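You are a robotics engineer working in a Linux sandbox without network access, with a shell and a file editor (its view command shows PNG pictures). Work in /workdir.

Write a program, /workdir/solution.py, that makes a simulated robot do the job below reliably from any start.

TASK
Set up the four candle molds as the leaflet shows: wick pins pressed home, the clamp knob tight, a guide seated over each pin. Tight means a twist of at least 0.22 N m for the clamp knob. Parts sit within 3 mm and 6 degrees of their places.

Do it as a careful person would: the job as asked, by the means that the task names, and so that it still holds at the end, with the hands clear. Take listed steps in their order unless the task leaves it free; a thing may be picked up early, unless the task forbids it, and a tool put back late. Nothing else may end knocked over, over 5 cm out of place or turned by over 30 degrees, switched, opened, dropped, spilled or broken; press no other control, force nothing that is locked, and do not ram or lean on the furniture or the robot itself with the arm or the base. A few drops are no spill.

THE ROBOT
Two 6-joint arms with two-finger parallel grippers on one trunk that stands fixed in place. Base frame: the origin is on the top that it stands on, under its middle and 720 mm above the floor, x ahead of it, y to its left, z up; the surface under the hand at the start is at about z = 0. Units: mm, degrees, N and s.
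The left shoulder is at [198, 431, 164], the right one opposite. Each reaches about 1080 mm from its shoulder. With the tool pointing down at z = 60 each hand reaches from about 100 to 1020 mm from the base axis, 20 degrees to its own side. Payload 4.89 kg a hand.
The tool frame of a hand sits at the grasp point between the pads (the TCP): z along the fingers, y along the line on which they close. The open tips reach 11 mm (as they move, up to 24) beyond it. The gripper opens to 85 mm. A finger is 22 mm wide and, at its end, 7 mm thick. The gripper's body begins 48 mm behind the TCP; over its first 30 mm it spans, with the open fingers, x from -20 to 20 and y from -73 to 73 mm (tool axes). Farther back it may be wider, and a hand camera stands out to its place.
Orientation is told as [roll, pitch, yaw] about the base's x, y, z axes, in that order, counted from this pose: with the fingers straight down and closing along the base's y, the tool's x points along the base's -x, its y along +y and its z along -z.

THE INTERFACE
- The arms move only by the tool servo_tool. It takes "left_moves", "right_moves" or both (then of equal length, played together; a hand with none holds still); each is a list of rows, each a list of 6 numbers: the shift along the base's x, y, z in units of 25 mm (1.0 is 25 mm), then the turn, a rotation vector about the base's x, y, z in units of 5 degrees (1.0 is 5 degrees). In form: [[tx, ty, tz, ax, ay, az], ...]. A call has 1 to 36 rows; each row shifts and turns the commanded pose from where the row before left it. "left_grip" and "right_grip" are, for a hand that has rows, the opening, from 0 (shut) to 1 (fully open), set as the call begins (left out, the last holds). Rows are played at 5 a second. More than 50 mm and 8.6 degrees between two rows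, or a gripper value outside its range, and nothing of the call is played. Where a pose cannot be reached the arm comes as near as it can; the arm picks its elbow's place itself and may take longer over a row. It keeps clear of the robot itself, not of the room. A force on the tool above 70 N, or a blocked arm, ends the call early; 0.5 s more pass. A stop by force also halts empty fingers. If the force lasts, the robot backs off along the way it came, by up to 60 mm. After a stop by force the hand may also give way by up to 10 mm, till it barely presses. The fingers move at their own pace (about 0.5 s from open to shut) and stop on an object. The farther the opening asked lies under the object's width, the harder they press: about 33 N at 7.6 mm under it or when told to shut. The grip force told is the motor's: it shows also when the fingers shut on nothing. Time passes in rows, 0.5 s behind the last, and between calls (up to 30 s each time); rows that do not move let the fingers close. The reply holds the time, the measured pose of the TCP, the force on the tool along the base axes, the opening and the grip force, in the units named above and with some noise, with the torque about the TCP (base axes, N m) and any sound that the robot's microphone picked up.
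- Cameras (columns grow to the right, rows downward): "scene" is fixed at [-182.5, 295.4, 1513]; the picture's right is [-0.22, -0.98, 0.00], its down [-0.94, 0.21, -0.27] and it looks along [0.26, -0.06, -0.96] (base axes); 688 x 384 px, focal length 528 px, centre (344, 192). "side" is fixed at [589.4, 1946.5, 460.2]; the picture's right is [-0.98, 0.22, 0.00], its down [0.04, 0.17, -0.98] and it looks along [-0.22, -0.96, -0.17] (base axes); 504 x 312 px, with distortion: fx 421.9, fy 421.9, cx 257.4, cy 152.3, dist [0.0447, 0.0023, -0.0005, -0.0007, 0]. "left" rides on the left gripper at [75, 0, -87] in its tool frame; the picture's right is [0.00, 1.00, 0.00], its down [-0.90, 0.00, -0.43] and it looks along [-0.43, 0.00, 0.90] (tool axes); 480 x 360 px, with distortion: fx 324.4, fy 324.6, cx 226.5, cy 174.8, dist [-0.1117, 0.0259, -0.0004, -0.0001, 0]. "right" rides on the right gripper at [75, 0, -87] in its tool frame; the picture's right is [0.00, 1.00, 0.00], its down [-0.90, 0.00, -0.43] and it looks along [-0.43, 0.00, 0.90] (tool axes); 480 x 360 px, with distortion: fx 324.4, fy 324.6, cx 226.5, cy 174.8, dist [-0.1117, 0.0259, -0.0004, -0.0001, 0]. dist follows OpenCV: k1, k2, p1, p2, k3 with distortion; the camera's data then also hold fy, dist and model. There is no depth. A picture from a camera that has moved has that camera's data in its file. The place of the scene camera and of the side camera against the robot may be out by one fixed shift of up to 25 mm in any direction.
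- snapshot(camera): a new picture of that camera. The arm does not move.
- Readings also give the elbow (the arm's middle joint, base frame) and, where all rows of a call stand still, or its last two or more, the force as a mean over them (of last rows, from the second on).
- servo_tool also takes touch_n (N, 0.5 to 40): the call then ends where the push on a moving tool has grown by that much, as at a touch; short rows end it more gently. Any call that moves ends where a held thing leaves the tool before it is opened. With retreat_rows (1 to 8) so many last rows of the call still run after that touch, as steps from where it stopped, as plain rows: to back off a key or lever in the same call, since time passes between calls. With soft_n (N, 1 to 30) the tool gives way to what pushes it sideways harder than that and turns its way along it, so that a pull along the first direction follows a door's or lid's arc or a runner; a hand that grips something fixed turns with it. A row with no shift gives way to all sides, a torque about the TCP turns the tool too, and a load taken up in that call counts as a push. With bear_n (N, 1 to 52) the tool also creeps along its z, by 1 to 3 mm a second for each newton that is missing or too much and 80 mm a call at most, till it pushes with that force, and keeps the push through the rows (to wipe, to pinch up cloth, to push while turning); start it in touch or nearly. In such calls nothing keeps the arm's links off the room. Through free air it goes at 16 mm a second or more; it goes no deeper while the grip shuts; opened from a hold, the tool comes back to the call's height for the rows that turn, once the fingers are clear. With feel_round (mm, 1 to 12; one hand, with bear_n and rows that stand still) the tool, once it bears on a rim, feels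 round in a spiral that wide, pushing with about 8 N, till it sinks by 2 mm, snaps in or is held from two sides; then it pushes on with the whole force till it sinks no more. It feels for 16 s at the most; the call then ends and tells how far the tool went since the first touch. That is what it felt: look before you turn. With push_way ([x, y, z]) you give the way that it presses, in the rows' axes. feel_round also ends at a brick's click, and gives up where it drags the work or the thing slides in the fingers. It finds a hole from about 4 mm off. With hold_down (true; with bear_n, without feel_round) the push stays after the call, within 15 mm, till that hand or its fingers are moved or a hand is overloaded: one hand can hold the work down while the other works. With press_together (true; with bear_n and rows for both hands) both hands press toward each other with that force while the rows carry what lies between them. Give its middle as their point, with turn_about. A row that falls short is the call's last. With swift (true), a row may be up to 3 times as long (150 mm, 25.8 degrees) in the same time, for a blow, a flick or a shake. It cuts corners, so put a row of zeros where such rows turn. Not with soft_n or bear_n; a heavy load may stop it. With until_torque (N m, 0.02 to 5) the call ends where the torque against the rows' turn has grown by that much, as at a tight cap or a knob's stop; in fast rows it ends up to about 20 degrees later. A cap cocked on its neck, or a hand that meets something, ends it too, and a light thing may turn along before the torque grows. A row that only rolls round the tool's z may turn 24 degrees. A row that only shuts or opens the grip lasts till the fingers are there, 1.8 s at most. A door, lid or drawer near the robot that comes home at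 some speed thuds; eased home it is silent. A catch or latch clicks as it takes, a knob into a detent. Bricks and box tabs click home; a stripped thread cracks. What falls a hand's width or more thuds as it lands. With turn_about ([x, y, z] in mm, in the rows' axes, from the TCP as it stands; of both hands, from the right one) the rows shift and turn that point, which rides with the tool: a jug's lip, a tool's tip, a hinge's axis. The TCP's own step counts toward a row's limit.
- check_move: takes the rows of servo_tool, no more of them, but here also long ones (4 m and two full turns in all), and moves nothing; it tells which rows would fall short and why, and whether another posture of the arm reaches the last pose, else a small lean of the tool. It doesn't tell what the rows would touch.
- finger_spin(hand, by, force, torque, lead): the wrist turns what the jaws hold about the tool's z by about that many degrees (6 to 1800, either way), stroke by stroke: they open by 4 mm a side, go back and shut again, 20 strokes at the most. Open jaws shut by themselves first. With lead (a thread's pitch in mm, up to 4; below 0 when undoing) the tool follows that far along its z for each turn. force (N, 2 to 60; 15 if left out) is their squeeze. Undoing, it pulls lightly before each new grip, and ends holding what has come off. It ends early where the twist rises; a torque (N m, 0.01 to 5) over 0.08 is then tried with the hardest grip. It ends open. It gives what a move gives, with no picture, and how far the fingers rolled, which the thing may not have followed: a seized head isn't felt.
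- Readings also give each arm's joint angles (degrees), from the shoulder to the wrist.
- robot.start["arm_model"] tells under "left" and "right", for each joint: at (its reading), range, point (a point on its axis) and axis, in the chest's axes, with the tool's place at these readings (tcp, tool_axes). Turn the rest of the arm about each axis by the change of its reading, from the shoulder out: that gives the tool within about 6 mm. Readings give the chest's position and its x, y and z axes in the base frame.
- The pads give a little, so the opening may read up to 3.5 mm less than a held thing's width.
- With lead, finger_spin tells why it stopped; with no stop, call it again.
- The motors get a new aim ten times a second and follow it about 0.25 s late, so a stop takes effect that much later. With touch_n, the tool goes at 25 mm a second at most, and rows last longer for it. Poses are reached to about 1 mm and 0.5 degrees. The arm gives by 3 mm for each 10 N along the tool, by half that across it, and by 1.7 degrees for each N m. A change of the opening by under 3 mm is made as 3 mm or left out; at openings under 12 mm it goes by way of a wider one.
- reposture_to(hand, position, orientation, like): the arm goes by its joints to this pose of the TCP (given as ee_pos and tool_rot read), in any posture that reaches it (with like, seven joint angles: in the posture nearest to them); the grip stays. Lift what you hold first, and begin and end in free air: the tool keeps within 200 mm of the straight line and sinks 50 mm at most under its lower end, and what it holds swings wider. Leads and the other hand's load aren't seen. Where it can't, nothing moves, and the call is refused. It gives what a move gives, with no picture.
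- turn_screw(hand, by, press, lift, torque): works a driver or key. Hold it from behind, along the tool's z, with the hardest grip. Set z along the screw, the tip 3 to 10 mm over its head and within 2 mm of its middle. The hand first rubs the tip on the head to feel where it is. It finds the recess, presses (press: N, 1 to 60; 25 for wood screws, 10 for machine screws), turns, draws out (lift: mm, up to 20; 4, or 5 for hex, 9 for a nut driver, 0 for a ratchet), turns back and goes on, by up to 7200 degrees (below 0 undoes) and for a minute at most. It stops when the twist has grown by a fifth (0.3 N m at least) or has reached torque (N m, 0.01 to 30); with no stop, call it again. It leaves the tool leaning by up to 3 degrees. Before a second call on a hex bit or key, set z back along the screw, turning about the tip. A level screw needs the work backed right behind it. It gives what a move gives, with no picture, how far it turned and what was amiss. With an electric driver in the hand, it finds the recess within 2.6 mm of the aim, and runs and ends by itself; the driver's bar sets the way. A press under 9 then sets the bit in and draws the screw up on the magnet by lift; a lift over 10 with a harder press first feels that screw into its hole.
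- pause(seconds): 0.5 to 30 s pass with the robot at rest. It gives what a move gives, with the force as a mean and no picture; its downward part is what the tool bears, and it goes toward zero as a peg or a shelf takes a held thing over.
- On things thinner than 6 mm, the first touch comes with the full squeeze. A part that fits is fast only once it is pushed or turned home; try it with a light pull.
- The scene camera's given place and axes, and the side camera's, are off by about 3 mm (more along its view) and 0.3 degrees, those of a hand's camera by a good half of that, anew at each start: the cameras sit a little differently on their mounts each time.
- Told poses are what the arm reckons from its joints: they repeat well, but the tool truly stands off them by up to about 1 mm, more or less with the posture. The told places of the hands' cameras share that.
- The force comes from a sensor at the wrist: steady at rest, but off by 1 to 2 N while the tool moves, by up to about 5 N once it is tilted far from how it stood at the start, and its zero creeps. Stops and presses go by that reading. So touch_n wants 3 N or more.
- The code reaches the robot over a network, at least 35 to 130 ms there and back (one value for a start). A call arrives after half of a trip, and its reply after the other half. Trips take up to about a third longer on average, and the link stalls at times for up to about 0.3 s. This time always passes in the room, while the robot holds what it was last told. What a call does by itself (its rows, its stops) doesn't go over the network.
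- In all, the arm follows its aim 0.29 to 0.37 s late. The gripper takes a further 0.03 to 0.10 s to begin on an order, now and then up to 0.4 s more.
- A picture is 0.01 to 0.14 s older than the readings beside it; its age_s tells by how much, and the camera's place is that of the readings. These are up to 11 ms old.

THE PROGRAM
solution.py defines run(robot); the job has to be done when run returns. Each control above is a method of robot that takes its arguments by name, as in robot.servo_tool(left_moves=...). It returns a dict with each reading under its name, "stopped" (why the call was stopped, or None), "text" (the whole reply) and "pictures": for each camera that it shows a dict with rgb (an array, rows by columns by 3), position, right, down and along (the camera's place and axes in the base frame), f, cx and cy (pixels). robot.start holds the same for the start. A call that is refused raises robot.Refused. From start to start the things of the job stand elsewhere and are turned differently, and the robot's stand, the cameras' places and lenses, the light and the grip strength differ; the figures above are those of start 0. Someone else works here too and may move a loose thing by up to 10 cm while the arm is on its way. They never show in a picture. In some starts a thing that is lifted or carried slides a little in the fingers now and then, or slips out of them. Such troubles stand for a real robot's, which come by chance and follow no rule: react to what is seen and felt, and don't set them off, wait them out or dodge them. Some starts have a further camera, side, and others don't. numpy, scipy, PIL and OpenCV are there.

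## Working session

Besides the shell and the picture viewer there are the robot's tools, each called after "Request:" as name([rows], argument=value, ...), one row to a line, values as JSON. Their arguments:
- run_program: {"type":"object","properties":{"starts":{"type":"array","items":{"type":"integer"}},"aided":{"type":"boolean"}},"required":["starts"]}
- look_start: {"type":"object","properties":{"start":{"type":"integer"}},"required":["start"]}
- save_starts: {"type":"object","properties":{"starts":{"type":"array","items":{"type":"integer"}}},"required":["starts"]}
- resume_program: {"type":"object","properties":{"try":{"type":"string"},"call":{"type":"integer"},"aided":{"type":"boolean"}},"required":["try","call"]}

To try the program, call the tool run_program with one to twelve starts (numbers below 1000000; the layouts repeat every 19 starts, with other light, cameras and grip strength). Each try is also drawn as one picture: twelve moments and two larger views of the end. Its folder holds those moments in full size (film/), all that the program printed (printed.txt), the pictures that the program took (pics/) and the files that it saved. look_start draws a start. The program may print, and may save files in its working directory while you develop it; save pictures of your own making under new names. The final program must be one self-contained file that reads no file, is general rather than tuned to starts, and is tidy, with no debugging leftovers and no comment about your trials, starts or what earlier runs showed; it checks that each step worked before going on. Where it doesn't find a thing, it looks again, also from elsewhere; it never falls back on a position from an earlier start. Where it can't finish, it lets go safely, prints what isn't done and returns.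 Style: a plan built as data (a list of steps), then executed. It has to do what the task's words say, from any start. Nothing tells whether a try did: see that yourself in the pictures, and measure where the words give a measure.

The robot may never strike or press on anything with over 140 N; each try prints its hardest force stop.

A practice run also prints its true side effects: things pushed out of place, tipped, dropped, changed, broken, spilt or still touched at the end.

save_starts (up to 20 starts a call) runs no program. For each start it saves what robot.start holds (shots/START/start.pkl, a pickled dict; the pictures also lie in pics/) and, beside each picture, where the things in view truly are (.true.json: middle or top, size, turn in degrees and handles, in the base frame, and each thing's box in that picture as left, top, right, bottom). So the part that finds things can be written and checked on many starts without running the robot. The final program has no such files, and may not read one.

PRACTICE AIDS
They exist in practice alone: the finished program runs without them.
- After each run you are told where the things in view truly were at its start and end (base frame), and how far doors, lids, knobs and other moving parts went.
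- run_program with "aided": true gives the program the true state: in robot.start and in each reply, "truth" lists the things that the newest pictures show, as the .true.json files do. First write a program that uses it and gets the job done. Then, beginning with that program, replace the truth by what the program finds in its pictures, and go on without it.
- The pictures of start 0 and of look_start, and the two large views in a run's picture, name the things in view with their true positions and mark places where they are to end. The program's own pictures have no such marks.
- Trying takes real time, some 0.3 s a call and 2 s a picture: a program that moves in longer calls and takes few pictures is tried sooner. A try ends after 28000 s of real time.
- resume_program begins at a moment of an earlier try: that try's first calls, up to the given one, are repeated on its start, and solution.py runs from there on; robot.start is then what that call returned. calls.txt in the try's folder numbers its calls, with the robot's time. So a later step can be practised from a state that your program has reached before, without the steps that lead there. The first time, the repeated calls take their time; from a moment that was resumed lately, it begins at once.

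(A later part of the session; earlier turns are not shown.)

```bash
cd /workdir; cat dev/hdr.py; cat src/00_geometry.py src/10_kinematics.py
```

```text
"""Sets up the four candle molds as the leaflet shows: seals, wick pins, tubes, clamp plate, clamp knob, pin guides.

The hands' cameras find the parts, and each part's shape is fitted to the pictures. The arms travel on ways that are
checked against all that is known to stand on the table. Each part is felt down onto its seat and checked there; one
that has been moved or has slipped is searched for and taken up again. PLAN, at the end of the file, lists the steps.
"""

import collections
import copy
import functools
import itertools
import re
from dataclasses import dataclass, field, replace

import cv2
import numpy as np
from scipy.spatial import ConvexHull
from scipy.spatial.transform import Rotation

# ---------------------------------------------------------------------------
# Geometry. Poses are 4 x 4 matrices in mm; angles are in degrees.
# ---------------------------------------------------------------------------

UP = np.array([0.0, 0.0, 1.0])
TOOL_DOWN = np.diag([-1.0, 1.0, -1.0, 1.0])


def shift(x=0.0, y=0.0, z=0.0):
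    pose = np.eye(4)
    pose[:3, 3] = x, y, z
    return pose


def turn(x=0.0, y=0.0, z=0.0):
    """The pose turned by the rotation vector (x, y, z)."""
    pose = np.eye(4)
    pose[:3, :3] = cv2.Rodrigues(np.radians([x, y, z], dtype=float))[0]
    return pose


def inverse(pose):
    return np.linalg.inv(pose)


def apply(pose, points):
    return np.asarray(points, float) @ pose[:3, :3].T + pose[:3, 3]


def place_of(pose):
    return pose[..., :3, 3]


def yaw_of(pose):
    return np.degrees(np.arctan2(pose[1, 0], pose[0, 0]))


def tilt_of(pose):
    return np.degrees(np.arccos(np.clip(pose[2, 2], -1.0, 1.0)))


def rotation_between(start, end):
    """The rotation vector, in base axes, that leads from one pose to another."""
    return Rotation.from_matrix(end[:3, :3] @ start[:3, :3].T).as_rotvec(degrees=True)


def wrap(angle, period=360.0):
    return (angle + period / 2) % period - period / 2


def length(vector):
    return np.linalg.norm(vector, axis=-1)


def apart(first, second):
    """The level distance between two poses."""
    return float(length((place_of(first) - place_of(second))[:2]))


def aligned(pose, like, period):
    """The pose turned about its z by the multiple of a period, or by any angle if that is 0, that is most like another."""
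    off = inverse(pose) @ like
    angle = np.degrees(np.arctan2(off[1, 0] - off[0, 1], off[0, 0] + off[1, 1]))
    return pose @ turn(z=angle - wrap(angle, period) if period else angle)


def misfit(pose, place, period):
    """How far a pose is from a place: across, along the place's z, in tilt and in the turn that shows."""
    off = inverse(place) @ aligned(pose, place, period)
    return np.array([length(off[:2, 3]), abs(off[2, 3]), tilt_of(off), abs(yaw_of(off))])


def tool_at(x, y, z, yaw=0.0, lean=0.0):
    """A tool pose; lean swings the tool about the line on which the fingers close."""
    return shift(x, y, z) @ turn(z=yaw) @ turn(y=lean) @ TOOL_DOWN


def straight(start, end):
    """A leg: the function that gives the poses at shares of the way, here of the straight one."""
    offset, rotation = place_of(end) - place_of(start), rotation_between(start, end)

    def leg(shares):
        poses = np.tile(np.eye(4), (len(shares), 1, 1))
        poses[:, :3, :3] = Rotation.from_rotvec(np.outer(shares, rotation), degrees=True).as_matrix() @ start[:3, :3]
        poses[:, :3, 3] = place_of(start) + np.outer(shares, offset)
        return poses
    return leg


def along(leg, step, swing, eased=False):
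    """Poses on a leg, both ends included, no more than step and swing apart."""
    probe = leg(np.linspace(0.0, 1.0, 13))
    cosines = (np.einsum("nij,nij->n", probe[1:, :3, :3], probe[:-1, :3, :3]) - 1) / 2
    effort = 12 * max(length(np.diff(place_of(probe), axis=0)).max() / step,
                      np.degrees(np.arccos(np.clip(cosines.min(), -1, 1))) / swing)
    shares = np.linspace(0.0, 1.0, max(1, int(np.ceil(effort * (1.5 if eased else 1.0)))) + 1)
    return leg(shares * shares * (3 - 2 * shares) if eased else shares)


def circle(radius, z, x=0.0, y=0.0, corners=40):
    angle = np.arange(corners) * 2 * np.pi / corners
    return np.c_[x + radius * np.cos(angle), y + radius * np.sin(angle), np.full(corners, float(z))]


def drum(radius, low, high, top_radius=None, x=0.0, y=0.0):
    return np.r_[circle(radius, low, x, y), circle(top_radius or radius, high, x, y)]


def brick(xs, ys, zs):
    return np.array([(x, y, z) for z in zs for x in xs for y in ys], float)


def beads(start, end, radius, count):
    """A row of spheres (x, y, z, radius)."""
    return np.c_[np.linspace(start, end, count), np.full(count, float(radius))]


@dataclass
class Block:
    """An obstacle: a box around its pose's origin, widened in its own x and y by a radius."""
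    pose: np.ndarray
    half: tuple
    radius: float = 0.0

    @property
    def corners(self):
        return apply(self.pose, brick((-1, 1), (-1, 1), (-1, 1)) * np.add(self.half, (self.radius, self.radius, 0)))


def block(pose, xs, ys, zs, radius=0.0):
    spans = np.array([xs, ys, zs], float)
    return Block(pose @ shift(*spans.mean(1)), tuple((spans[:, 1] - spans[:, 0]) / 2), radius)


def post(pose, radius, low, high):
    return block(pose, (0, 0), (0, 0), (low, high), radius)


def gap_to_blocks(spheres, blocks, horizon=60.0):
    """The least distance between spheres (..., 4) and blocks, up to the horizon."""
    spheres = spheres.reshape(-1, 4)
    least = horizon
    for item in blocks:
        extent = np.abs(item.pose[:3, :3]) @ (np.array(item.half) + [item.radius, item.radius, 0.0])
        near = spheres[spheres[:, 2] - spheres[:, 3] < item.pose[2, 3] + extent[2] + least]
        near = near[(np.abs(near[:, :2] - item.pose[:2, 3]) - near[:, 3:] < extent[:2] + least).all(1)]
        if len(near):
            out = np.abs((near[:, :3] - item.pose[:3, 3]) @ item.pose[:3, :3]) - item.half
            side = length(np.maximum(out[:, :2], 0)) + np.minimum(out[:, :2].max(1), 0) - item.radius
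            both = np.c_[side, out[:, 2]]
            gaps = length(np.maximum(both, 0)) + np.minimum(both.max(1), 0) - near[:, 3]
            least = min(least, gaps.min())
            if least < 0:
                break
    return least


def gap_between(first, second):
    """The least distance between two sets of spheres (poses, n, 4), pose by pose."""
    ones, others = first[..., :3], second[..., :3]
    squares = (ones ** 2).sum(-1)[:, :, None] + (others ** 2).sum(-1)[:, None] - 2 * ones @ others.swapaxes(1, 2)
    return ((np.sqrt(np.abs(squares)) - second[:, None, :, 3]).min(2) - first[..., 3]).min()


# ---------------------------------------------------------------------------
# The arms. A posture is (heading, reach, height, pitch, roll, twist): the
# first joint, the wrist's place in the arm's plane, the tool's lean within
# and out of that plane, and the last joint. The left arm mirrors the right.
# ---------------------------------------------------------------------------

UPPER_ARM, FOREARM, WRIST_ASIDE, WRIST_AHEAD, WRIST_TO_TCP = 425.0, 392.0, 134.0, 100.0, 242.0
JOINT_RANGES = np.array([(-165, -90, 20, -60, -62, -171), (165, 107, 161, 265, 62, 171)])
FULL_OPENING = 85.0


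def tip_depth(opening):
    """How far the finger tips reach beyond the TCP at this opening."""
    return float(np.sqrt(57.0 ** 2 - (opening / 2 - 5.0) ** 2)) - 32.5


def hand_spheres(opening):
    """Spheres in the tool frame that cover the fingers, the gripper's body and its camera."""
    tip, inner = tip_depth(opening), opening / 2
    rows = [beads((0, 0, -128), (0, 0, -100), 41, 2), beads((0, -24, -70), (0, 24, -70), 25, 3),
            beads((82, 0, -103), (82, 0, -103), 27, 1), beads((45, 0, -128), (62, 0, -118), 15, 2)]
    for side in (-1, 1):
        for out, back, radius, count in ((3.5, 3.5, 4, 4), (5, 12, 5, 3), (7, 22, 7.5, 2), (9, 34, 9, 2),
                                         (11, 46, 12, 2), (22, 52, 10, 2)):
            edge = (11 if back < 40 else 17) - radius + 0.5
            y = side * (inner + out)
            rows.append(beads((-edge, y, tip - back), (edge, y, tip - back), radius, count))
        knuckle = side * (44 + 0.18 * opening)
        rows.append(beads((-7, knuckle, -62), (7, knuckle, -62), 16, 2))
        rows.append(beads((-5, knuckle * 0.9, -84), (5, knuckle * 0.9, -84), 17, 2))
    return np.vstack(rows)


def carried(poses, spheres):
    """Spheres given in the tool frame, at each of the tool poses."""
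    centres = np.einsum("nij,kj->nki", poses[:, :3, :3], spheres[:, :3]) + poses[:, None, :3, 3]
    return np.concatenate([centres, np.broadcast_to(spheres[:, 3:], centres.shape[:2] + (1,))], 2)


class Kinematics:
    def __init__(self, shoulder):
        self.shoulder = np.array(shoulder, float)
        self.mirror = np.array([1.0, -np.sign(shoulder[1]), 1.0])

    def postures(self, poses):
        """The postures for tool poses; NaN where the wrist is too near the first axis."""
        poses = np.reshape(poses, (-1, 4, 4))
        tool_x, tool_z = poses[:, :3, 0] * self.mirror, poses[:, :3, 2] * self.mirror
        wrist = (place_of(poses) - self.shoulder) * self.mirror - WRIST_TO_TCP * tool_z
        square = (wrist[:, :2] ** 2).sum(1) - WRIST_ASIDE ** 2
        reach = np.sqrt(np.where(square > 0, square, np.nan))
        heading = np.arctan2(wrist[:, 1], wrist[:, 0]) - np.arctan2(WRIST_ASIDE, reach)
        ahead, aside = self._plane(heading)
        link = np.cross(tool_z, aside)
        link /= length(link)[:, None]
        pitch = np.arctan2(-link[:, 2], (link * ahead).sum(1))
        roll = -np.arcsin(np.clip((tool_z * aside).sum(1), -1, 1))
        twist = np.arctan2((tool_x * np.cross(link, tool_z)).sum(1), -(tool_x * link).sum(1))
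        return np.c_[wrap(np.degrees(heading)), reach, wrist[:, 2], np.degrees(np.c_[pitch, roll, twist])]

    @staticmethod
    def _plane(heading):
        cos, sin = np.cos(heading), np.sin(heading)
        return np.c_[cos, sin, 0 * cos], np.c_[-sin, cos, 0 * cos]

    def _frames(self, postures):
        heading, pitch, roll, twist = np.radians(postures[:, [0, 3, 4, 5]]).T[:, :, None]
        ahead, aside = self._plane(heading[:, 0])
        link = np.cos(pitch) * ahead - np.sin(pitch) * UP
        tool_z = -np.cos(roll) * (np.sin(pitch) * ahead + np.cos(pitch) * UP) - np.sin(roll) * aside
        tool_x = -np.cos(twist) * link + np.sin(twist) * np.cross(link, tool_z)
        wrist = postures[:, 1:2] * ahead + postures[:, 2:3] * UP + WRIST_ASIDE * aside
        return ahead, aside, link, tool_x, tool_z, wrist

    def poses(self, postures):
        _, _, _, tool_x, tool_z, wrist = self._frames(np.reshape(postures, (-1, 6)))
        poses = np.tile(np.eye(4), (len(wrist), 1, 1))
        poses[:, :3, 0], poses[:, :3, 2] = tool_x * self.mirror, tool_z * self.mirror
        poses[:, :3, 1] = np.cross(poses[:, :3, 2], poses[:, :3, 0])
        poses[:, :3, 3] = (wrist + WRIST_TO_TCP * tool_z) * self.mirror + self.shoulder
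        return poses

    def links(self, postures, checked=True):
        """Spheres (postures, n, 4) on each of the arm's parts; None beyond the joints."""
        postures = np.reshape(postures, (-1, 6))
        if not np.isfinite(postures).all():
            return None
        ahead, aside, link, _, tool_z, wrist = self._frames(postures)
        end = wrist - WRIST_AHEAD * link - WRIST_ASIDE * aside
        out, high = (end * ahead).sum(1), end[:, 2]
        bend = np.arccos(np.clip((out ** 2 + high ** 2 - UPPER_ARM ** 2 - FOREARM ** 2)
                                 / (2 * UPPER_ARM * FOREARM), -1, 1))
        lift = np.arctan2(out, high) - np.arctan2(FOREARM * np.sin(bend), UPPER_ARM + FOREARM * np.cos(bend))
        joints = np.c_[postures[:, 0], np.degrees(np.c_[lift, bend, lift + bend]), postures[:, 4:]]
        joints[:, 3] -= postures[:, 3]
        if checked and ((joints < JOINT_RANGES[0]) | (joints > JOINT_RANGES[1])).any():
            return None
        elbow = UPPER_ARM * (np.sin(lift)[:, None] * ahead + np.cos(lift)[:, None] * UP)
        zero = 0 * elbow

        def rod(start, stop, radius, count):
            centres = np.linspace(start, stop, count, axis=1) * self.mirror + self.shoulder
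            return np.concatenate([centres, np.full(centres.shape[:2] + (1,), float(radius))], 2)

        cap = [186 * aside + 38 * (np.cos(angle) * ahead - np.sin(angle) * UP) for angle in np.radians(range(0, 181, 30))]
        return {
            "shoulder cap": np.concatenate([rod(point, point, 24, 1) for point in cap], 1),
            "column": rod(zero - 130 * UP, zero + 15 * UP, 62, 5),
            "upper arm": np.concatenate([rod(75 * aside, 156 * aside, 62, 3),
                                         rod(138 * aside, elbow + 138 * aside, 51, 11)[:, 1:-1],
                                         rod(elbow + 15 * aside, elbow + 145 * aside, 62, 4)], 1),
            "forearm": rod(elbow + 7 * aside, end + 7 * aside, 42, 11)[:, 1:],
            "wrist": np.concatenate([rod(end - 15 * aside, end + 100 * aside, 42, 4),
                                     rod(wrist - 115 * link, wrist - 35 * link, 42, 3),
                                     rod(wrist - 15 * tool_z, wrist + 75 * tool_z, 42, 3)], 1)}
```

```bash
cd /workdir; cat src/30_parts.py src/40_arms.py
```

```text
# ---------------------------------------------------------------------------
# The parts. Each one's frame lies in the middle of its underside.
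# ---------------------------------------------------------------------------

POCKETS = [(42.0, 42.0), (-42.0, 42.0), (-42.0, -42.0), (42.0, -42.0)]
RACK_SLOTS = [shift(x, 0, 5) for x in (-60.0, -20.0, 20.0, 60.0)]
PIN_LENGTH, STUD_TOP = 115.0, 124.0
PIN_AXIS = np.outer(np.linspace(0, PIN_LENGTH, 60), UP)
END_OVER_END = shift(z=PIN_LENGTH) @ turn(x=180)


def lobe(index):
    angle = np.radians(np.linspace(-14, 14, 7))
    radius = 17.15 + 1.45 * np.cos(6 * angle)
    line = np.r_[np.c_[radius * np.cos(angle), radius * np.sin(angle)], [(0.0, 0.0)]]
    return apply(turn(z=60 * index), np.r_[np.c_[line, np.full(8, 13.0)], np.c_[line, np.full(8, 26.0)]])


BASE = Shape([Solid(brick((-85, 85), (-85, 85), (17.9, 18)), "slate"), Solid(brick((-85, 85), (-85, 85), (0, 17.9))),
              Solid(drum(4.5, 18, STUD_TOP))])
OPEN_POCKETS = [Shape([], [Rim(27.6, (x, y, 18), "dark")]) for x, y in POCKETS]
SEAL = Shape([Solid(drum(27, 0, 14), "red"), Solid(drum(21.3, 14, 23, 19.8), "red")])
FALLEN_SEAL = SEAL + Shape([], [Rim(19.8, (0, 0, 23.01), "either"), Rim(3.0, (0, 0, 23.01), "dark")])
TUBE = Shape([Solid(drum(24, 0, 74.9)), Solid(drum(27, 60, 65), "either")], [Rim(21.8, (0, 0, 75), "dark")])
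FALLEN_TUBE = Shape([Solid(drum(24, 0.1, 74.9), "shaded"), Solid(drum(27, 60, 65), "shaded")],
                    [Rim(22.05, (0, 0, z), "either") for z in (0, 75)])
PLATE = Shape([Solid(brick((-75, 75), (-75, 75), (0, 5)), "dark"), Solid(drum(13, 5, 23))],
              [rim for x, y in POCKETS for rim in bore(25, x, y, 0.01, 5, "light")])
KNOB_HEAD = Shape([Solid(lobe(index), "green") for index in range(6)] + [Solid(drum(15.9, 13, 26), "green")])
KNOB = KNOB_HEAD + Shape([Solid(drum(9.8, 0, 13))])
FALLEN_KNOB = KNOB_HEAD + Shape([Solid(drum(9.8, 0, 13), "yellow")], [Rim(4.0, (0, 0, -0.01), "dark")])
GUIDE = Shape([Solid(brick((-28, 28), (-6, 6), (7.5, 19)), "yellow"), Solid(drum(8, 7.5, 19), "yellow")],
              [Rim(2.3, (0, 0, 19.1), "dark")])
FALLEN_GUIDE = GUIDE + Shape([Solid(brick((x - 3, x + 3), (-6, 6), (0, 7.5)), "yellow") for x in (-18, 18)])
RACK = Shape([Solid(brick((-80, 80), (-25, 25), (0, 5)), "wood"), Solid(brick((-80, 80), (-15, 15), (5, 35)), "wood")])
PIN = Shape([Solid(drum(2, 0, PIN_LENGTH), "either")])


def finger_bodies(opening):
    """Convex bodies in the tool frame that cover the fingers as the hand's camera sees them."""
    tip, inner, knuckle = tip_depth(opening), opening / 2, 44 + 0.18 * opening
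    pad = brick((-11, 11.5), (inner, inner + 8), (tip - 38, tip))
    heel = np.r_[brick((-11, 12), (inner + 4, inner + 11), (tip - 9,)),
                 brick((-14, 14.5), (inner, inner + 15), (tip - 38,))]
    links = np.r_[brick((-18, 19), (inner - 1, inner + 20), (tip - 38,)),
                  brick((-18, 19), (min(inner, 12) - 1, knuckle + 14), (-75,))]
    return [body * (1, side, 1) for body in (pad, heel, links) for side in (-1, 1)]


@dataclass(frozen=True)
class Hold:
    """A way to take a part: the pads close toward a point at a height on its axis, the tips a depth beyond it."""
    width: float
    squeeze: float          # the opening asked for
    height: float
    depth: float
    yaws: tuple             # of the tool, against the part
    leans: tuple = (0,)     # away from the part's top, to either side
    rolls: tuple = (0,)     # a quarter turn makes the fingers close along the part's axis
    swivels: bool = False   # whether the part would swing in the fingers unless it hangs upright

    def grasps(self):
        """The tool's poses in the part's frame."""
        leans, reach = sorted({*self.leans, *np.negative(self.leans)}), shift(z=self.depth - tip_depth(self.width))
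        return np.array([tool_at(0, 0, self.height, yaw, lean) @ turn(x=roll) @ reach
                         for lean, yaw, roll in itertools.product(leans, self.yaws, self.rolls)])

    @property
    def tips(self):
        """The corners of the closed finger tips in the tool frame."""
        return brick((-11, 11), (-self.width / 2 - 7, self.width / 2 + 7), (tip_depth(self.width),))


@dataclass(frozen=True)
class Mark:
    """A patch of a material that shows from above at a height: a rounded rectangle, perhaps with holes."""
    material: str
    height: float
    half: tuple
    radius: float = 0.0
    holes: tuple = ()       # (x, y, radius) each

    def zones(self, points):
        """Which of these level points lie on the patch, and which in a band around it."""
        out = np.abs(points) - self.half
        depth = length(np.maximum(out, 0)) + np.minimum(out.max(-1), 0) - self.radius
        inside = depth <= 0
        for x, y, radius in self.holes:
            inside &= length(points - (x, y)) > radius
        return inside, abs(depth - 6) < 3.5


@dataclass(frozen=True, eq=False)
class Rest:
    """A way in which a part lies on the table, and the marks by which it then shows."""
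    marks: tuple
    period: float = 0.0     # the turn about the vertical after which it looks the same; 0 if it is round
    lookalikes: tuple = ()  # turns about the vertical that only a fit of the shape tells apart
    attitude: np.ndarray = field(default_factory=lambda: np.eye(4))


@dataclass(frozen=True, eq=False)
class Kind:
    name: str
    count: int
    material: str
    shapes: tuple           # its edges when it stands upright, and then those for any other pose
    boxes: tuple            # the room it takes: (xs, ys, zs, radius) each
    rests: tuple            # the first is the upright one
    holds: tuple = ()       # the first is the one for fitting it
    on_side: float = 90.0   # the tilt at which it is let go on its side; less for one that would roll over

    @property
    def period(self):
        return self.rests[0].period

    @property
    def shape(self):
        return self.shapes[-1]

    def shape_at(self, pose):
        return self.shapes[0 if tilt_of(pose) < 15 else -1]

    def middle(self, pose):
        return apply(pose, self.shape.middle)

    def resting(self, up):
        """Its pose on a level spot when this direction of its own points up."""
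        pose = np.eye(4)
        pose[:3, :3] = Rotation.align_vectors([UP], [up])[0].as_matrix()
        return shift(*-self.middle(pose)[:2], -(self.shape.corners @ up).min()) @ pose

    def blocks(self, pose):
        return [block(pose, *box) for box in self.boxes]

    def spheres(self, pose):
        """Small spheres that fill it, at this pose."""
        points = []
        for xs, ys, zs, radius in self.boxes:
            spans = np.array([xs, ys, zs], float) + np.outer((radius, radius, 0), (-1, 1))
            grid = brick(*(np.linspace(low, high, 2 + int((high - low) / 20)) for low, high in spans))
            if radius:
                grid[:, :2] *= np.minimum(1, radius / np.maximum(length(grid[:, :2]), 1e-6))[:, None]
            points.append(grid)
        points = apply(pose, np.vstack(points))
        return np.c_[points, np.zeros(len(points))]


def round_box(radius, low, high):
    return (0, 0), (0, 0), (low, high), radius


def square_box(x, y, low, high):
    return (-x, x), (-y, y), (low, high), 0


ANY_YAW, BOSS_FLATS = tuple(range(0, 360, 15)), tuple(np.arange(0, 360, 22.5))
KNOB_FLATS, KNOB_LOBES = tuple(range(0, 360, 60)), tuple(range(30, 360, 60))
FROM_ABOVE, FROM_ASIDE, FROM_BELOW = (0, 15, 30, 45, 55, 65, 72), (45, 55, 65, 75, 90, 105), (120, 135, 150, 165, 180)
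ENDWISE = (ANY_YAW, (0,), (-90, 90))
POCKET_HOLES = tuple((x, y, 27) for x, y in POCKETS)

base = Kind("mold base", 1, "slate", (BASE,), (square_box(85, 85, 0, 18), round_box(4.5, 18, STUD_TOP)),
            (Rest((Mark("slate", 18, (84, 84), 0, POCKET_HOLES),), 90),))
rack = Kind("pin rack", 1, "wood", (RACK,), (square_box(80, 25, 0, 5), square_box(80, 15, 5, 35)),
            (Rest((Mark("wood", 20, (80, 22)),), 180),))
seal = Kind("rubber seal", 4, "red", (SEAL, FALLEN_SEAL), (round_box(27, 0, 14), round_box(21.3, 14, 23)),
            (Rest((Mark("red", 14, (0, 0), 26),)),),
            (Hold(53, 43, 14, 6, ANY_YAW), Hold(53, 43, 12, 6, ANY_YAW, FROM_ABOVE),
             Hold(53, 43, 8, 6, ANY_YAW, FROM_ASIDE[3:] + (110, 125) + FROM_BELOW[1:]), Hold(23, 13, 11.5, 0, *ENDWISE)),
            on_side=56.0)
pin = Kind("wick pin", 4, "wire", (PIN,), (round_box(2, 0, PIN_LENGTH),), (Rest(()),),
           (Hold(4, 0, 69, 24.4, ANY_YAW),
            *(Hold(4, 0, height, 4, ANY_YAW, (30, *FROM_ASIDE, 115, 125, 135, 150)) for height in (57.5, 82, 33))))
tube = Kind("mold tube", 4, "tubing", (TUBE, FALLEN_TUBE), (round_box(24, 0, 75), round_box(27, 60, 65)),
            (Rest((Mark("hollow", 75, (0, 0), 20), Mark("metal", 71, (0, 0), 27, ((0, 0, 21),)))),
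             Rest((Mark("metal", 30, (36, 23)),), 360, (180,), shift(-37.5, 0, 24) @ turn(y=87.2))),
            (Hold(54, 42, 62.5, 12, ANY_YAW, swivels=True), Hold(54, 42, 62.5, 12, ANY_YAW, FROM_ABOVE, swivels=True),
             Hold(48, 36, 38, 10, ANY_YAW, (57, *FROM_ASIDE[2:], *FROM_BELOW[:3])),
             Hold(48, 36, 12, 12, ANY_YAW, FROM_BELOW[3:]), Hold(75, 63, 37.5, -8, *ENDWISE)))
plate = Kind("clamp plate", 1, "black", (PLATE,), (square_box(75, 75, 0, 5), round_box(13, 5, 23)),
             (Rest((Mark("black", 5, (74, 74), 0, POCKET_HOLES),), 90),),
             (Hold(24, 0, 15, 7.5, BOSS_FLATS), Hold(24, 0, 21, 5, BOSS_FLATS, FROM_ABOVE[1:4])))
knob = Kind("clamp knob", 1, "green or brass", (KNOB, FALLEN_KNOB), (round_box(18.6, 13, 26), round_box(10, 0, 13)),
            (Rest((Mark("green", 21, (0, 0), 17),), 60, (20, -20)),),
            (Hold(34, 20, 20, 10, KNOB_FLATS), Hold(34, 20, 20, 8, KNOB_FLATS, FROM_ABOVE),
             Hold(37, 22, 20, 8, KNOB_LOBES, FROM_ABOVE + FROM_ASIDE + FROM_BELOW), Hold(26, 14, 13, 4, *ENDWISE)))
guide = Kind("pin guide", 4, "yellow", (GUIDE, FALLEN_GUIDE), (square_box(28, 8, 0, 19),),
             (Rest((Mark("yellow", 14, (27, 6.5)),), 180),),
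             (Hold(56, 46, 13, 7, (90, 270)), Hold(56, 46, 14, 6, (90, 270), FROM_ABOVE + FROM_ASIDE + FROM_BELOW),
              Hold(16, 5, 14, 7, (0, 180), FROM_ABOVE + FROM_BELOW[3:]), Hold(11.5, 0, 13.25, 5, (0, 180), *ENDWISE[1:])))
KINDS = (base, rack, plate, seal, tube, knob, guide, pin)


@dataclass(eq=False)
class Thing:
    kind: Kind
    state: str = "lost"         # lost, missing (searched for in vain), loose, held or fitted
    carrier: "Thing" = None     # the thing that it sits in and moves with
    relative: np.ndarray = None
    site: int = None            # the pocket that it is fitted in or over
    fast: bool = False          # whether it is pressed or screwed home

    @property
    def pose(self):
        """Where it is or, if it is lost, where it was last; None if it was never seen."""
        return self.relative if self.carrier is None else self.carrier.pose @ self.relative

    @property
    def shape(self):
        return self.kind.shape_at(self.pose)

    @property
    def middle(self):
        return self.kind.middle(self.pose)

    def put(self, state, pose, carrier=None, site=None):
        self.state, self.carrier, self.site = state, carrier, site
        self.relative = pose if carrier is None else inverse(carrier.pose) @ pose
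# ---------------------------------------------------------------------------
# Moving one arm, and finding ways for it that keep clear of everything.
# ---------------------------------------------------------------------------

MAST = [post(np.eye(4), 48, 0, 60), block(np.eye(4), (-90, 65), (-25, 25), (70, 108)),
        block(shift(z=100) @ turn(y=-15), (-36, 36), (-36, 36), (0, 1000))]
CRUISE_FLOOR = 160.0        # a travelling hand and its load clear the pins, even if the load slides
LOW_FLOORS = 40.0, 58.0, 98.0
HUBS = (560, 420), (430, 520), (650, 520), (340, 460)   # reaches and heights of the wrist for detours
SLIDE = 12.0                # a travelling load needs so much more room under it than beside it
SELF_GAP = 41.0             # the arm keeps this far from its own column and upper arm
ELBOW_GAP = 20.0            # and its elbow this far from the mast


class Trouble(Exception):
    """A step did not go as it should."""


class NoWay(Trouble):
    """An arm can't get to a pose."""


def short_row(reply):
    """The number of the first row that a reply says is out of reach; 0 if there is none."""
    found = re.search(r"\(row (\d+):", reply["text"])
    return int(found[1]) if found else 0


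class Arm:
    def __init__(self, robot, name):
        self.robot, self.name = robot, name
        first_axis = robot.start["arm_model"][name]["point"][0]
        self.kinematics = Kinematics(np.add(first_axis, robot.start["chest position"]))
        self.snapped = False        # whether something was heard to snap home since it last took a thing
        self.note(robot.start)
        self.aim = self.pose
        self.barred = []            # postures that the robot has said it can't take
        self.tint = None            # of the table, as its camera shows it
        self.mount = np.eye(4)      # the correction of its camera's told place
        self.calibrated = False
        self.held = None            # the thing in its fingers
        self.hold = None            # the way in which it has taken that thing
        self.grip = np.eye(4)       # that thing's pose in the tool frame
        self.source = None          # the tool's pose at which it took it
        self.attitude = np.eye(4)   # the pose on a level spot in which it can put that thing down

    def note(self, reply):
        def reading(key):
            return np.array(reply[f"{self.name}_{key}"], float)
        self.pose = shift(*reading("ee_pos"))
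        self.pose[:3, :3] = Rotation.from_euler("xyz", reading("tool_rot"), degrees=True).as_matrix()
        self.pose = self.pose @ TOOL_DOWN
        self.opening = float(reading("grip_width"))
        self.force = reading("mean force" if f"{self.name}_mean force" in reply else "ft_force")
        self.snapped |= any(line.startswith("heard") and "snap" in line for line in reply["text"].splitlines())
        self.reply = reply

    def play(self, poses, opening=None, **options):
        """Sends the hand through the poses; returns why it was stopped, or None."""
        poses = list(poses)
        if opening is not None:
            options[f"{self.name}_grip"] = float(np.clip(opening / FULL_OPENING, 0.0, 1.0))
        for first in range(0, len(poses), 36):
            stretch = [self.aim] + poses[first:first + 36]
            rows = [np.r_[(place_of(end) - place_of(start)) / 25, rotation_between(start, end) / 5].round(5).tolist()
                    for start, end in zip(stretch, stretch[1:])]
            moves = {f"{self.name}_moves": rows}
            if len(rows) > 5 and "bear_n" not in options:
                self.check_reach(self.robot.check_move(**moves), stretch)
            self.note(self.robot.servo_tool(**moves, **options))
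            self.aim = self.pose if self.reply["stopped"] or short_row(self.reply) else stretch[-1]
            if self.reply["stopped"]: log("   stop", self.name, self.reply["stopped"][:90], self.opening, desc(self.pose @ TOOL_DOWN), self.force, self.reply["clock"])  #dev
            if "hear" in self.reply["text"] or "sound" in self.reply["text"]: log("   SOUND", [l for l in self.reply["text"].splitlines() if "hear" in l or "sound" in l], self.reply["clock"])  #dev
            self.check_load()
            self.check_reach(self.reply, stretch)
            if self.reply["stopped"]:
                return self.reply["stopped"]
        return None

    def check_reach(self, reply, poses):
        if row := short_row(reply):
            log("   SHORT", self.name, "stopped" in reply and "clock" in reply, [l for l in reply["text"].splitlines() if "(row" in l], self.kinematics.postures(poses[row]).round())  #dev
            self.barred.append(self.kinematics.postures(poses[row])[0])
            raise NoWay(f"the {self.name} arm can't go where it is sent")

    def check_load(self):
        """Notices a lost load; fingers that have closed to the opening asked for are empty."""
        if self.held and (self.opening < self.hold.squeeze + 1.0 or "left the tool" in (self.reply["stopped"] or "")):
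            thing, self.held = self.held, None
            thing.put("lost", self.pose @ self.grip)
            raise Trouble(f"the {thing.kind.name} has left the {self.name} hand")

    def feel_to(self, pose, force, step=5.0):
        """Goes straight toward a pose until the hand meets a force; returns whether it did."""
        return bool(self.play(along(straight(self.aim, pose), step, 4)[1:], touch_n=force))

    def settle(self, pose):
        """Takes out what the hand stands off a pose that it has been sent to, in free air."""
        for _ in range(3):
            off = place_of(pose) - place_of(self.pose)
            if length(off[:2]) < 0.6 and abs(off[2]) < 0.8 and length(rotation_between(self.pose, pose)) < 0.45:
                break
            self.aim = self.pose
            self.play([*along(straight(self.pose, pose), 10, 4)[1:], pose])
        self.aim = pose

    def stay(self, rows=2, opening=None, **options):
        return self.play([self.aim] * rows, opening, **options)

    def follow(self, legs, opening=None):
        """Runs along legs through free air, easing to a halt after each."""
        step, swing = (30.0, 6.0) if self.held else (42.0, 7.5)
        poses = []
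        for leg in legs:
            stretch = along(leg, step, swing, eased=True)
            poses += [*stretch[1:], stretch[-1]]
        stopped = self.play(poses + (poses[-1:] or [self.aim] * 3), opening)
        if stopped:
            raise Trouble(f"the {self.name} arm was stopped: {stopped}")

    def spheres(self, poses, opening, load=None):
        """Groups of spheres on the arm at tool poses; None if it can't take them all."""
        poses = np.reshape(poses, (-1, 4, 4))
        postures = self.kinematics.postures(poses)
        groups = self.kinematics.links(postures)
        if (groups is None or (np.abs(np.diff(postures[:, 5])) > 180).any()
                or any((np.abs(postures - other)[:, :3] < (2.5, 25, 25)).all(1).any() for other in self.barred)):
            return None
        groups["hand"] = carried(poses, hand_spheres(opening))
        groups["load"] = carried(poses, np.zeros((0, 4)) if load is None else load)
        return groups

    def body(self, pose):
        """All the spheres of the arm and its load at one pose."""
        postures = self.kinematics.postures(pose)
        parts = [*(self.kinematics.links(postures, checked=False)).values(),
                 carried(pose[None], hand_spheres(self.opening))]
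        return np.concatenate(parts + ([carried(pose[None], self.load())] if self.held else []), 1)

    def column(self):
        """The spheres of the part of it that never moves."""
        return beads(self.kinematics.shoulder - 130 * UP, self.kinematics.shoulder + 15 * UP, 62, 5)[None]

    def load(self):
        return self.held.kind.spheres(self.grip) if self.held else None


class ImaginedArm(Arm):
    """A copy of an arm that moves in thought only."""

    def __init__(self, arm):
        vars(self).update(vars(arm))

    def play(self, poses, opening=None, **options):
        self.pose = self.aim = list(poses)[-1]
        self.opening = self.opening if opening is None else opening


class Space:
    """What one arm has to keep clear of, with its fingers at an opening and a load in them."""

    def __init__(self, arm, blocks, other, opening, load):
        self.arm, self.blocks, self.other, self.opening, self.load = arm, blocks, other, opening, load

    def room(self, poses, near=False):
        """The room to spare at these poses. Near its work, the hand may come close and the load may touch."""
        groups = self.arm.spheres(poses, self.opening, self.load)
        if groups is None:
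            return -np.inf
        hand, load = groups["hand"], groups["load"]
        front = np.concatenate([hand, groups["wrist"]], 1)
        limbs = np.concatenate([groups["upper arm"], groups["forearm"], groups["wrist"]], 1)
        trunk = np.concatenate([groups["column"], groups["upper arm"]], 1)
        tests = [lambda: 10 * (hand[..., 2] - hand[..., 3]).min(),
                 lambda: gap_to_blocks(hand, self.blocks) - (2 if near else 14),
                 lambda: gap_to_blocks(np.concatenate([limbs, groups["shoulder cap"]], 1), self.blocks) - 8,
                 lambda: gap_to_blocks(np.concatenate([hand, limbs], 1), MAST) - 6,
                 lambda: gap_to_blocks(groups["upper arm"], MAST) - ELBOW_GAP,
                 lambda: gap_between(front, trunk) - SELF_GAP,
                 lambda: gap_between(groups["forearm"], groups["column"]) - SELF_GAP,
                 lambda: gap_between(np.concatenate([hand, load, limbs], 1), self.other) - SELF_GAP]
        if load.size:
            tests += [lambda: gap_between(load, trunk) - 8,
                      lambda: gap_to_blocks(load, MAST) if near else
                      gap_to_blocks(np.r_[load, load - (0, 0, SLIDE, 0)], MAST + self.blocks) - 16]
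        least = np.inf
        for test in tests:
            least = min(least, test())
            if least < 0:
                break
        return least

    def passable(self, leg, near=False):
        poses = along(leg, 10.0 if near else 16.0, 5.0)
        return all(self.room(poses[::stride], near) >= 0 for stride in ((6, 1) if len(poses) > 18 else (1,)))

    def swing(self, start, end):
        """The leg on which the arm's posture changes evenly."""
        first, last = self.arm.kinematics.postures(np.array([start, end]))
        return lambda shares: self.arm.kinematics.poses(first + np.outer(shares, last - first))

    def lowest(self, pose):
        """The height of the lowest point of the hand and its load."""
        groups = (carried(pose[None], spheres) for spheres in (hand_spheres(self.opening), self.load) if spheres is not None)
        return min((group[..., 2] - group[..., 3]).min() for group in groups)

    def exits(self, pose):
        """Ways from a pose up to cruising height, each as its corner poses."""
        outward = (place_of(pose) - self.arm.kinematics.shoulder) * (1, 1, 0)
        back = -pose[:3, 2] / max(-pose[2, 2], 0.3)
        for rise in CRUISE_FLOOR - self.lowest(pose) + np.array([0, 130, 250]):
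            if rise < 3:
                yield [pose]
                continue
            yield [pose, shift(z=rise) @ pose]
            if pose[2, 2] > -0.95:
                yield [pose, shift(z=rise) @ aligned(shift(*place_of(pose)) @ TOOL_DOWN, pose, 0)]
            for clear in (60, 100):
                if clear < rise:
                    middle, aside = shift(*clear * back) @ pose, 90 if length(outward) < 550 else -90
                    yield [pose, middle, shift(*outward * aside / length(outward) + (rise - clear) * UP) @ middle]

    def open_exits(self, pose, most=3):
        ways = (way for way in self.exits(pose)
                if self.room(way[-1], near=len(way) == 1) >= 0
                and all(self.passable(straight(a, b), near=True) for a, b in zip(way, way[1:])))
        return list(itertools.islice(ways, most))

    def hubs(self, pose, most=4):
        """Upright poses high over the table to which the arm can swing from this one."""
        heading, *_, twist = self.arm.kinematics.postures(pose)[0]
        hubs = self.arm.kinematics.poses(np.array([(heading + aside, reach, height, 0, 0, twist)
                                                   for aside in (0, -25, 25, -50, 50) for reach, height in HUBS]))
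        return list(itertools.islice((hub for hub in hubs if self.passable(self.swing(pose, hub))), most))

    def low_way(self, start, end):
        """Legs that keep a load close over the table, so that it would not fall far; None if none are clear."""
        across = np.cross(UP, place_of(end) - place_of(start)) / max(apart(start, end), 1.0)
        for floor in (floor for floor in LOW_FLOORS if floor > self.lowest(end) - 22):
            first, last = (shift(z=max(0.0, floor - self.lowest(pose))) @ pose for pose in (start, end))
            up, down = straight(start, first), straight(last, end)
            if not (self.passable(up, near=True) and self.passable(down, near=True)):
                continue
            middle = self.swing(first, last)(np.array([0.5]))[0]
            for vias in [[]] + [[shift(*aside * across) @ middle] for aside in (60, -60, 120, -120, 190, -190)]:
                swings = [self.swing(a, b) for a, b in zip([first, *vias], [*vias, last])]
                if all(self.room(via) >= 0 for via in vias) and all(map(self.passable, swings)):
                    return [up, *swings, down]
        return None

    def way(self, start, end):
        """Legs from one pose to another; None if no clear ones are found."""
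        if apart(start, end) < 40 and length(rotation_between(start, end)) < 20:
            if self.passable(straight(start, end), near=True):
                return [straight(start, end)]
        if self.arm.held and not isinstance(self.arm, ImaginedArm) and (legs := self.low_way(start, end)):
            return legs
        escapes = (way for way in self.exits(start) if self.room(way[-1]) >= 0)
        ends = self.open_exits(start) or list(itertools.islice(escapes, 1)), self.open_exits(end)
        for by_hubs in (False, True):
            outs, backs = ([(way, [hub]) for way in ways for hub in self.hubs(way[-1])][:6] if by_hubs
                           else [(way, []) for way in ways] for ways in ends)
            for first, last in sorted(itertools.product(range(len(outs)), range(len(backs))), key=sum):
                (out, out_hub), (back, back_hub) = outs[first], backs[last]
                stations = [out[-1], *out_hub, *back_hub, back[-1]]
                swings = [self.swing(a, b) for a, b in zip(stations, stations[1:])]
                if self.passable(swings[len(out_hub)]):
                    return ([straight(a, b) for a, b in zip(out, out[1:])] + swings
                            + [straight(a, b) for a, b in zip(back[::-1], back[-2::-1])])
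        return None
```

```bash
cd /workdir; cat src/60_bench.py src/55_locating.py
```

```text
# ---------------------------------------------------------------------------
# The bench: what is known of it, and the two arms' travel over it.
# ---------------------------------------------------------------------------

# Postures (heading, reach, height) in which an arm waits while the other works.
PARKING = [(-110, 400, 460), (-70, 380, 460), (-150, 400, 460), (-40, 400, 460), (-20, 380, 480), (-5, 380, 480),
           (-10, 600, 480), (-10, 330, 600), (15, 600, 500)]
# The back of the table, where other things stand, and the wall behind it.
BACK = [block(np.eye(4), (640, 900), (-2000, 2000), (0, 135)), block(np.eye(4), (790, 900), (-2000, 2000), (0, 1500))]
# The wall beyond the table's right end, and the window in it.
SIDE = [block(np.eye(4), (-900, 900), (-2000, -90), (0, 1500)), block(np.eye(4), (-900, -60), (-2000, -48), (0, 1500))]
FOOT, MAST_FOOT = Solid(drum(78, 0, 135)), Solid(drum(50, 0, 70))
BALL = np.r_[circle(0.7, -0.7, corners=8), circle(1, 0, corners=8), circle(0.7, 0.7, corners=8), [UP, -UP]]


class Bench:
    def __init__(self, robot):
        self.robot = robot
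        self.arms = [Arm(robot, "left"), Arm(robot, "right")]
        self.things = [Thing(kind) for kind in KINDS for _ in range(kind.count)]
        self.base, self.rack = self.of(base)[0], self.of(rack)[0]
        self.leaflet = None
        body = self.arms[1].body(self.arms[1].pose)[0]
        self.span = (min(-LEAST_REACH, (body[:, 1] - body[:, 3]).min() + 70), 900.0)    # of the table in y
        self.views = []                 # the pictures of the survey
        self.doubts = []                # places that have to be looked at closely
        self.shunned = []               # tool poses at which a hand has met something
        self.reviewed = False

    def other(self, arm):
        return self.arms[arm is self.arms[0]]

    def of(self, kind, *states):
        return [thing for thing in self.things if thing.kind is kind and (thing.state in states or not states)]

    def lost(self):
        return [thing for thing in self.things if thing.state == "lost"]

    def standing(self):
        return [thing for thing in self.things if thing.state in ("loose", "fitted")]

    def fitted(self, kind, site):
        return next((thing for thing in self.of(kind, "fitted") if thing.site == site), None)

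    def imagined(self, *members):
        """A copy of the bench on which to try things out in thought, and the copies of these arms or things."""
        twins = {thing: copy.copy(thing) for thing in self.things} | {arm: ImaginedArm(arm) for arm in self.arms}
        bench = copy.copy(self)
        bench.things, bench.arms = [twins[thing] for thing in self.things], [twins[arm] for arm in self.arms]
        bench.base, bench.rack = twins[self.base], twins[self.rack]
        for thing in bench.things:
            thing.carrier = twins.get(thing.carrier)
        for arm in bench.arms:
            arm.held = twins.get(arm.held)
        return bench, *(twins[member] for member in members)

    def without(self, *things):
        """The bench as it would be with some things gone."""
        bench, *gone = self.imagined(*things)
        bench.things = [thing for thing in bench.things if thing not in gone]
        return bench

    def shape_of(self, thing):
        """A thing's shape together with all that sits in it."""
        shape = thing.shape
        for other in self.standing():
            if other.carrier is thing:
                shape += (other.shape.hiding() if other.kind is pin else other.shape).moved(other.relative)
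        if thing is self.base:
            shape = sum((rim for site, rim in enumerate(OPEN_POCKETS) if not self.fitted(seal, site)), shape)
        return shape

    def solids(self, ignore=None):
        """What is known to stand on the table, each solid with its pose, but for one thing and what sits in it."""
        fixtures = [(FOOT, shift(*arm.kinematics.shoulder[:2])) for arm in self.arms] + [(MAST_FOOT, np.eye(4))]
        if self.leaflet is not None:
            fixtures.append((LEAFLET.solids[0], self.leaflet))
        return fixtures + [(solid, thing.pose) for thing in self.standing() for solid in thing.shape.solids
                           if ignore is None or ignore not in (thing, thing.carrier)]

    def on_table(self, points):
        x, y = points[..., 0], points[..., 1]
        return (TABLE_FRONT < x) & (x < TABLE_BACK) & (self.span[0] < y) & (y < self.span[1])

    def shuns(self, pose):
        return any(length(place_of(pose) - place_of(other)) < 20 and length(rotation_between(pose, other)) < 25
                   for other in self.shunned)

    def mishap(self, pose, what):
        """The trouble to raise where a hand has met something on its way to a pose."""
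        self.shunned.append(pose)
        self.doubts.append(place_of(pose) * (1, 1, 0))
        return Trouble(what)

    def blocks(self, ignore=()):
        if self.leaflet is None:
            leaflet = block(shift(500) @ turn(y=LEAFLET_LEAN), (0, 30), (-2000, 2000), (0, LEAFLET_LENGTH))
        else:
            leaflet = block(self.leaflet, (0, 30), (-LEAFLET_HALF - 2, LEAFLET_HALF + 2), (0, LEAFLET_LENGTH))
        return (BACK + [replace(item, pose=shift(y=self.span[0]) @ item.pose) for item in SIDE] + [leaflet]
                + [item for thing in self.standing() if thing not in ignore for item in thing.kind.blocks(thing.pose)])

    def space(self, arm, opening=None, ignore=(), other_at=None):
        """The room for an arm; unless the other's pose is given, that one is taken to make way."""
        other = self.other(arm)
        return Space(arm, self.blocks(ignore), other.column() if other_at is None else other.body(other_at),
                     arm.opening if opening is None else opening, arm.load())

    def parkings(self, arm):
        """The poses in which this arm can wait clear of the room."""
        space = self.space(arm)
        poses = arm.kinematics.poses(np.array([(*posture, 0, 0, posture[0] / 3) for posture in PARKING], float))
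        return (pose for pose in poses if space.room(pose) >= 0)

    def go(self, arm, pose, opening=None, then=()):
        """Brings the hand to a pose; the other arm first makes way for that and for the poses to follow."""
        other = self.other(arm)
        alone = self.space(arm, opening)
        if alone.room(pose, near=True) < 0 or alone.way(arm.aim, pose) is None:
            raise NoWay(f"the {arm.name} hand has no room where it is to go")
        for attempt in range(2):
            for parked in itertools.chain([other.aim], self.parkings(other)):
                space = self.space(arm, opening, other_at=parked)
                if Space(arm, [], space.other, space.opening, space.load).room([pose, *then], near=True) < 0:
                    continue
                legs = space.way(arm.aim, pose)
                aside = [] if parked is other.aim else legs and self.space(other, other_at=arm.aim).way(other.aim, parked)
                if legs and aside is not None:
                    if aside:
                        other.follow(aside)
                    return self.arrive(arm, legs, opening, then)
            if attempt == 0:
                self.park(arm)
        raise NoWay(f"the {arm.name} arm finds no clear way")

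    def arrive(self, arm, legs, opening, then):
        """Runs along legs; where work is to follow, the last one down among the parts is felt along."""
        above, pose = legs[-1](np.array([0.0, 1.0]))
        guarded = len(then) > 0 and above[2, 3] > pose[2, 3] + 15
        arm.follow(legs[:-1] if guarded else legs, opening)
        if guarded and arm.play(along(legs[-1], 5, 4)[1:], touch_n=10):
            arm.follow([straight(arm.aim, above)])
            raise self.mishap(then[0], f"the {arm.name} hand met something on its way down")
        arm.settle(pose)

    def can_go(self, arm, pose, then=(), opening=None):
        bench, arm = self.imagined(arm)
        try:
            bench.go(arm, pose, opening, then)
        except NoWay:
            return False
        return True

    def park(self, arm):
        space = self.space(arm, other_at=self.other(arm).aim)
        legs = next(filter(None, (space.way(arm.aim, pose) for pose in self.parkings(arm))), None)
        if legs:
            arm.follow(legs)

    def look(self, arm):
        """A picture from the hand's camera, without the robot."""
        reply = self.robot.snapshot(camera=arm.name)
        LOG["truth"] = reply.get("truth")  #dev
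        picture = reply["pictures"][arm.name]
        if arm.tint is None:
            arm.tint = table_tint(picture)
        view, other = View(picture, arm.tint, arm.mount), self.other(arm)
        links = arm.kinematics.links(arm.kinematics.postures(arm.pose), checked=False)
        spheres = np.r_[links["column"][0], links["upper arm"][0], other.body(other.pose)[0]]
        spheres = spheres[(spheres[:, 2] > 130) & (spheres[:, 3] > 14) & (view.local(spheres[:, :3])[:, 2] > 0)]
        view.blind = (view.silhouette([apply(arm.pose, body) for body in finger_bodies(arm.opening)], 4)
                      | view.silhouette([sphere[:3] + sphere[3] * BALL for sphere in spheres])
                      | view.silhouette([item.corners for item in MAST[1:]]))
        view.arm = arm
        keep(self, arm, view, picture)  #dev
        return view
# ---------------------------------------------------------------------------
# Locating a part that may lie in any way, from pictures taken all round it.
# ---------------------------------------------------------------------------

def strays(view, kind, plain):
    """From 1 where a picture shows the kind's material before a plain ground to -1 where it shows another.

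    In front of anything else that is known, the material proves nothing.
    """
    shown = 2 * view.material(kind.material) - 1
    return np.where(plain, shown, np.minimum(shown, 0)) * (view.blind == 0)


def stray_places(view, image, kind):
    """Where the patches of an image of strays lie that are large enough for the kind."""
    count, labels, boxes, _ = cv2.connectedComponentsWithStats((image > 0).astype(np.uint8))
    size = np.ptp(kind.shape.corners, axis=0).max()
    for label in range(1, count):
        if boxes[label, 4] >= 25:
            place = np.median(view.surface[labels == label], 0)
            if length(boxes[label, 2:4]) * length(place - view.eye) / view.focal[0] > 0.35 * size:
                yield place


def backing(views, images, points):
    """How well the pictures agree that these points belong to a stray part, from -1 to 1."""
    return np.mean([np.prod(view.sample(image, points), 0) for view, image in zip(views, images)], 0)


def filling(shape, count, random):
    """Points spread through a shape, most of them near its skin."""
    volumes = np.array([ConvexHull(solid.corners).volume for solid in shape.solids])
    points = []
    for index in random.choice(len(volumes), 2 * count, p=volumes / volumes.sum()):
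        first, second = random.choice(shape.solids[index].corners, 2, replace=False)
        points.append(first + random.uniform(0.05, 0.95) * (second - first))
    bores = [rim for rim in shape.rims if rim.other_end is not None]
    return np.array([point for point in points
                     if all(length((point - rim.centre)[:2]) > rim.radius for rim in bores)][:count])


def backed_poses(kind, views, images, place, most=14):
    """Different poses near a place in which a part would fill what the images show, the likeliest first."""
    random, span = np.random.default_rng(0), np.arange(-140.0, 141.0, 3.5)
    xs, ys, zs = np.meshgrid(span + place[0], span + place[1], np.arange(2.0, 140.0, 3.5))
    grid = np.stack([xs, ys, zs], -1).reshape(-1, 3)
    scores = backing(views, images, grid)
    if scores.max() < 0.3:
        return []
    points = PIN_AXIS if kind is pin else filling(kind.shape, 60, random)
    seeds, points = grid[scores > 0.6 * scores.max()], points - kind.shape.middle
    middles, others = seeds[random.integers(len(seeds), size=(2, 1200))]
    axes = others - middles + random.normal(0, 0.5, middles.shape)
    turns = Rotation.from_euler("ZYZ", np.c_[np.arctan2(axes[:, 1], axes[:, 0]), np.arccos(axes[:, 2] / length(axes)),
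                                             random.uniform(0, 2 * np.pi, len(axes))]).as_matrix()
    scores = np.full(len(middles), -np.inf)
    for scale in (0.0, *np.geomspace(7.0, 0.7, 24)):
        moved = middles + random.normal(0, scale / 2, middles.shape)
        turned = Rotation.from_rotvec(random.normal(0, scale / length(points).max(), middles.shape)).as_matrix() @ turns
        spread = points @ turned.swapaxes(1, 2) + moved[:, None]
        trial = np.where(spread[..., 2] < 0, -1.0, backing(views, images, spread)).mean(1)
        better = trial > scores
        middles[better], turns[better], scores[better] = moved[better], turned[better], trial[better]
        best = np.argsort(-scores)[:max(250, int(0.85 * len(scores)))]
        middles, turns, scores = middles[best], turns[best], scores[best]
    poses = np.tile(np.eye(4), (len(scores), 1, 1))
    poses[:, :3, :3], poses[:, :3, 3] = turns, middles - turns @ kind.shape.middle
    log("   backed", kind.name, len(seeds), scores[:3].round(2), level=2)  #dev
    different = []
    for pose in poses[scores > max(0.15, scores[0] - 0.35)]:
        if len(different) < most and all((misfit(pose, other, kind.period) > (8, 8, 18, 18)).any() for other in different):
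            different.append(pose)
    return different


def fit_freely(kind, pose, views):
    """Fits a part's whole pose; for a round part, the turn about its axis stays."""
    for slack, reaches in ((6, (10, 6, 4)), (2, (3, 2, 2))):
        fit = fit_shape(kind.shape, pose, views, (slack, slack, slack, 2 * slack, 2 * slack, 2 * slack * (kind.period > 0)),
                        reaches, pose @ shift(*kind.shape.middle))
        pose = fit.pose
    return fit


def pin_fit(fit, views, images):
    """A pin's fit slid to where its ends show, which edges hardly tell; None unless it clearly lies on a pin."""
    poses = [fit.pose @ shift(z=z) for z in range(-36, 37, 2)]
    scores = backing(views, images, np.array([apply(pose, PIN_AXIS) for pose in poses])).mean(1)
    return replace(fit, pose=poses[scores.argmax()]) if fit.match > 0.65 and scores.max() > 0.12 else None


def is_known(kind, pose, others):
    return any(other.kind is kind and length(other.middle - kind.middle(pose)) < 12 for other in others)


def is_borne(kind, pose, others):
    """Whether a part can lie so among these things: on something, and not sunk into it."""
    points = apply(pose, filling(kind.shape, 200, np.random.default_rng(0)))
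    gap = gap_to_blocks(np.c_[points, np.zeros(len(points))],
                        [item for other in others for item in other.kind.blocks(other.pose)])
    lowest = apply(pose, kind.shape.corners)[:, 2].min()
    return lowest > -4 and gap > -12 and (lowest < 4 or gap < 7)


def settled(kind, pose):
    """A fitted pose made exact where the part lies on the table; a round part gets its y level."""
    if kind is pin and apply(pose, PIN_AXIS)[:, 2].max() < 5:
        pose = shift(*pose[:2, 3], 2) @ turn(z=np.degrees(np.arctan2(pose[1, 2], pose[0, 2]))) @ turn(y=90)
    if not kind.period and 2.5 < tilt_of(pose) < 177.5:
        pose = pose @ turn(z=np.degrees(np.arctan2(pose[2, 1], pose[2, 0])))
    if tilt_of(pose) < 2.5 and abs(pose[2, 3]) < 3:
        return shift(*place_of(pose)[:2]) @ turn(z=yaw_of(pose))
    lowest = apply(pose, kind.shape.corners)[:, 2].min()
    return shift(z=-min(lowest, 0.0)) @ pose
```

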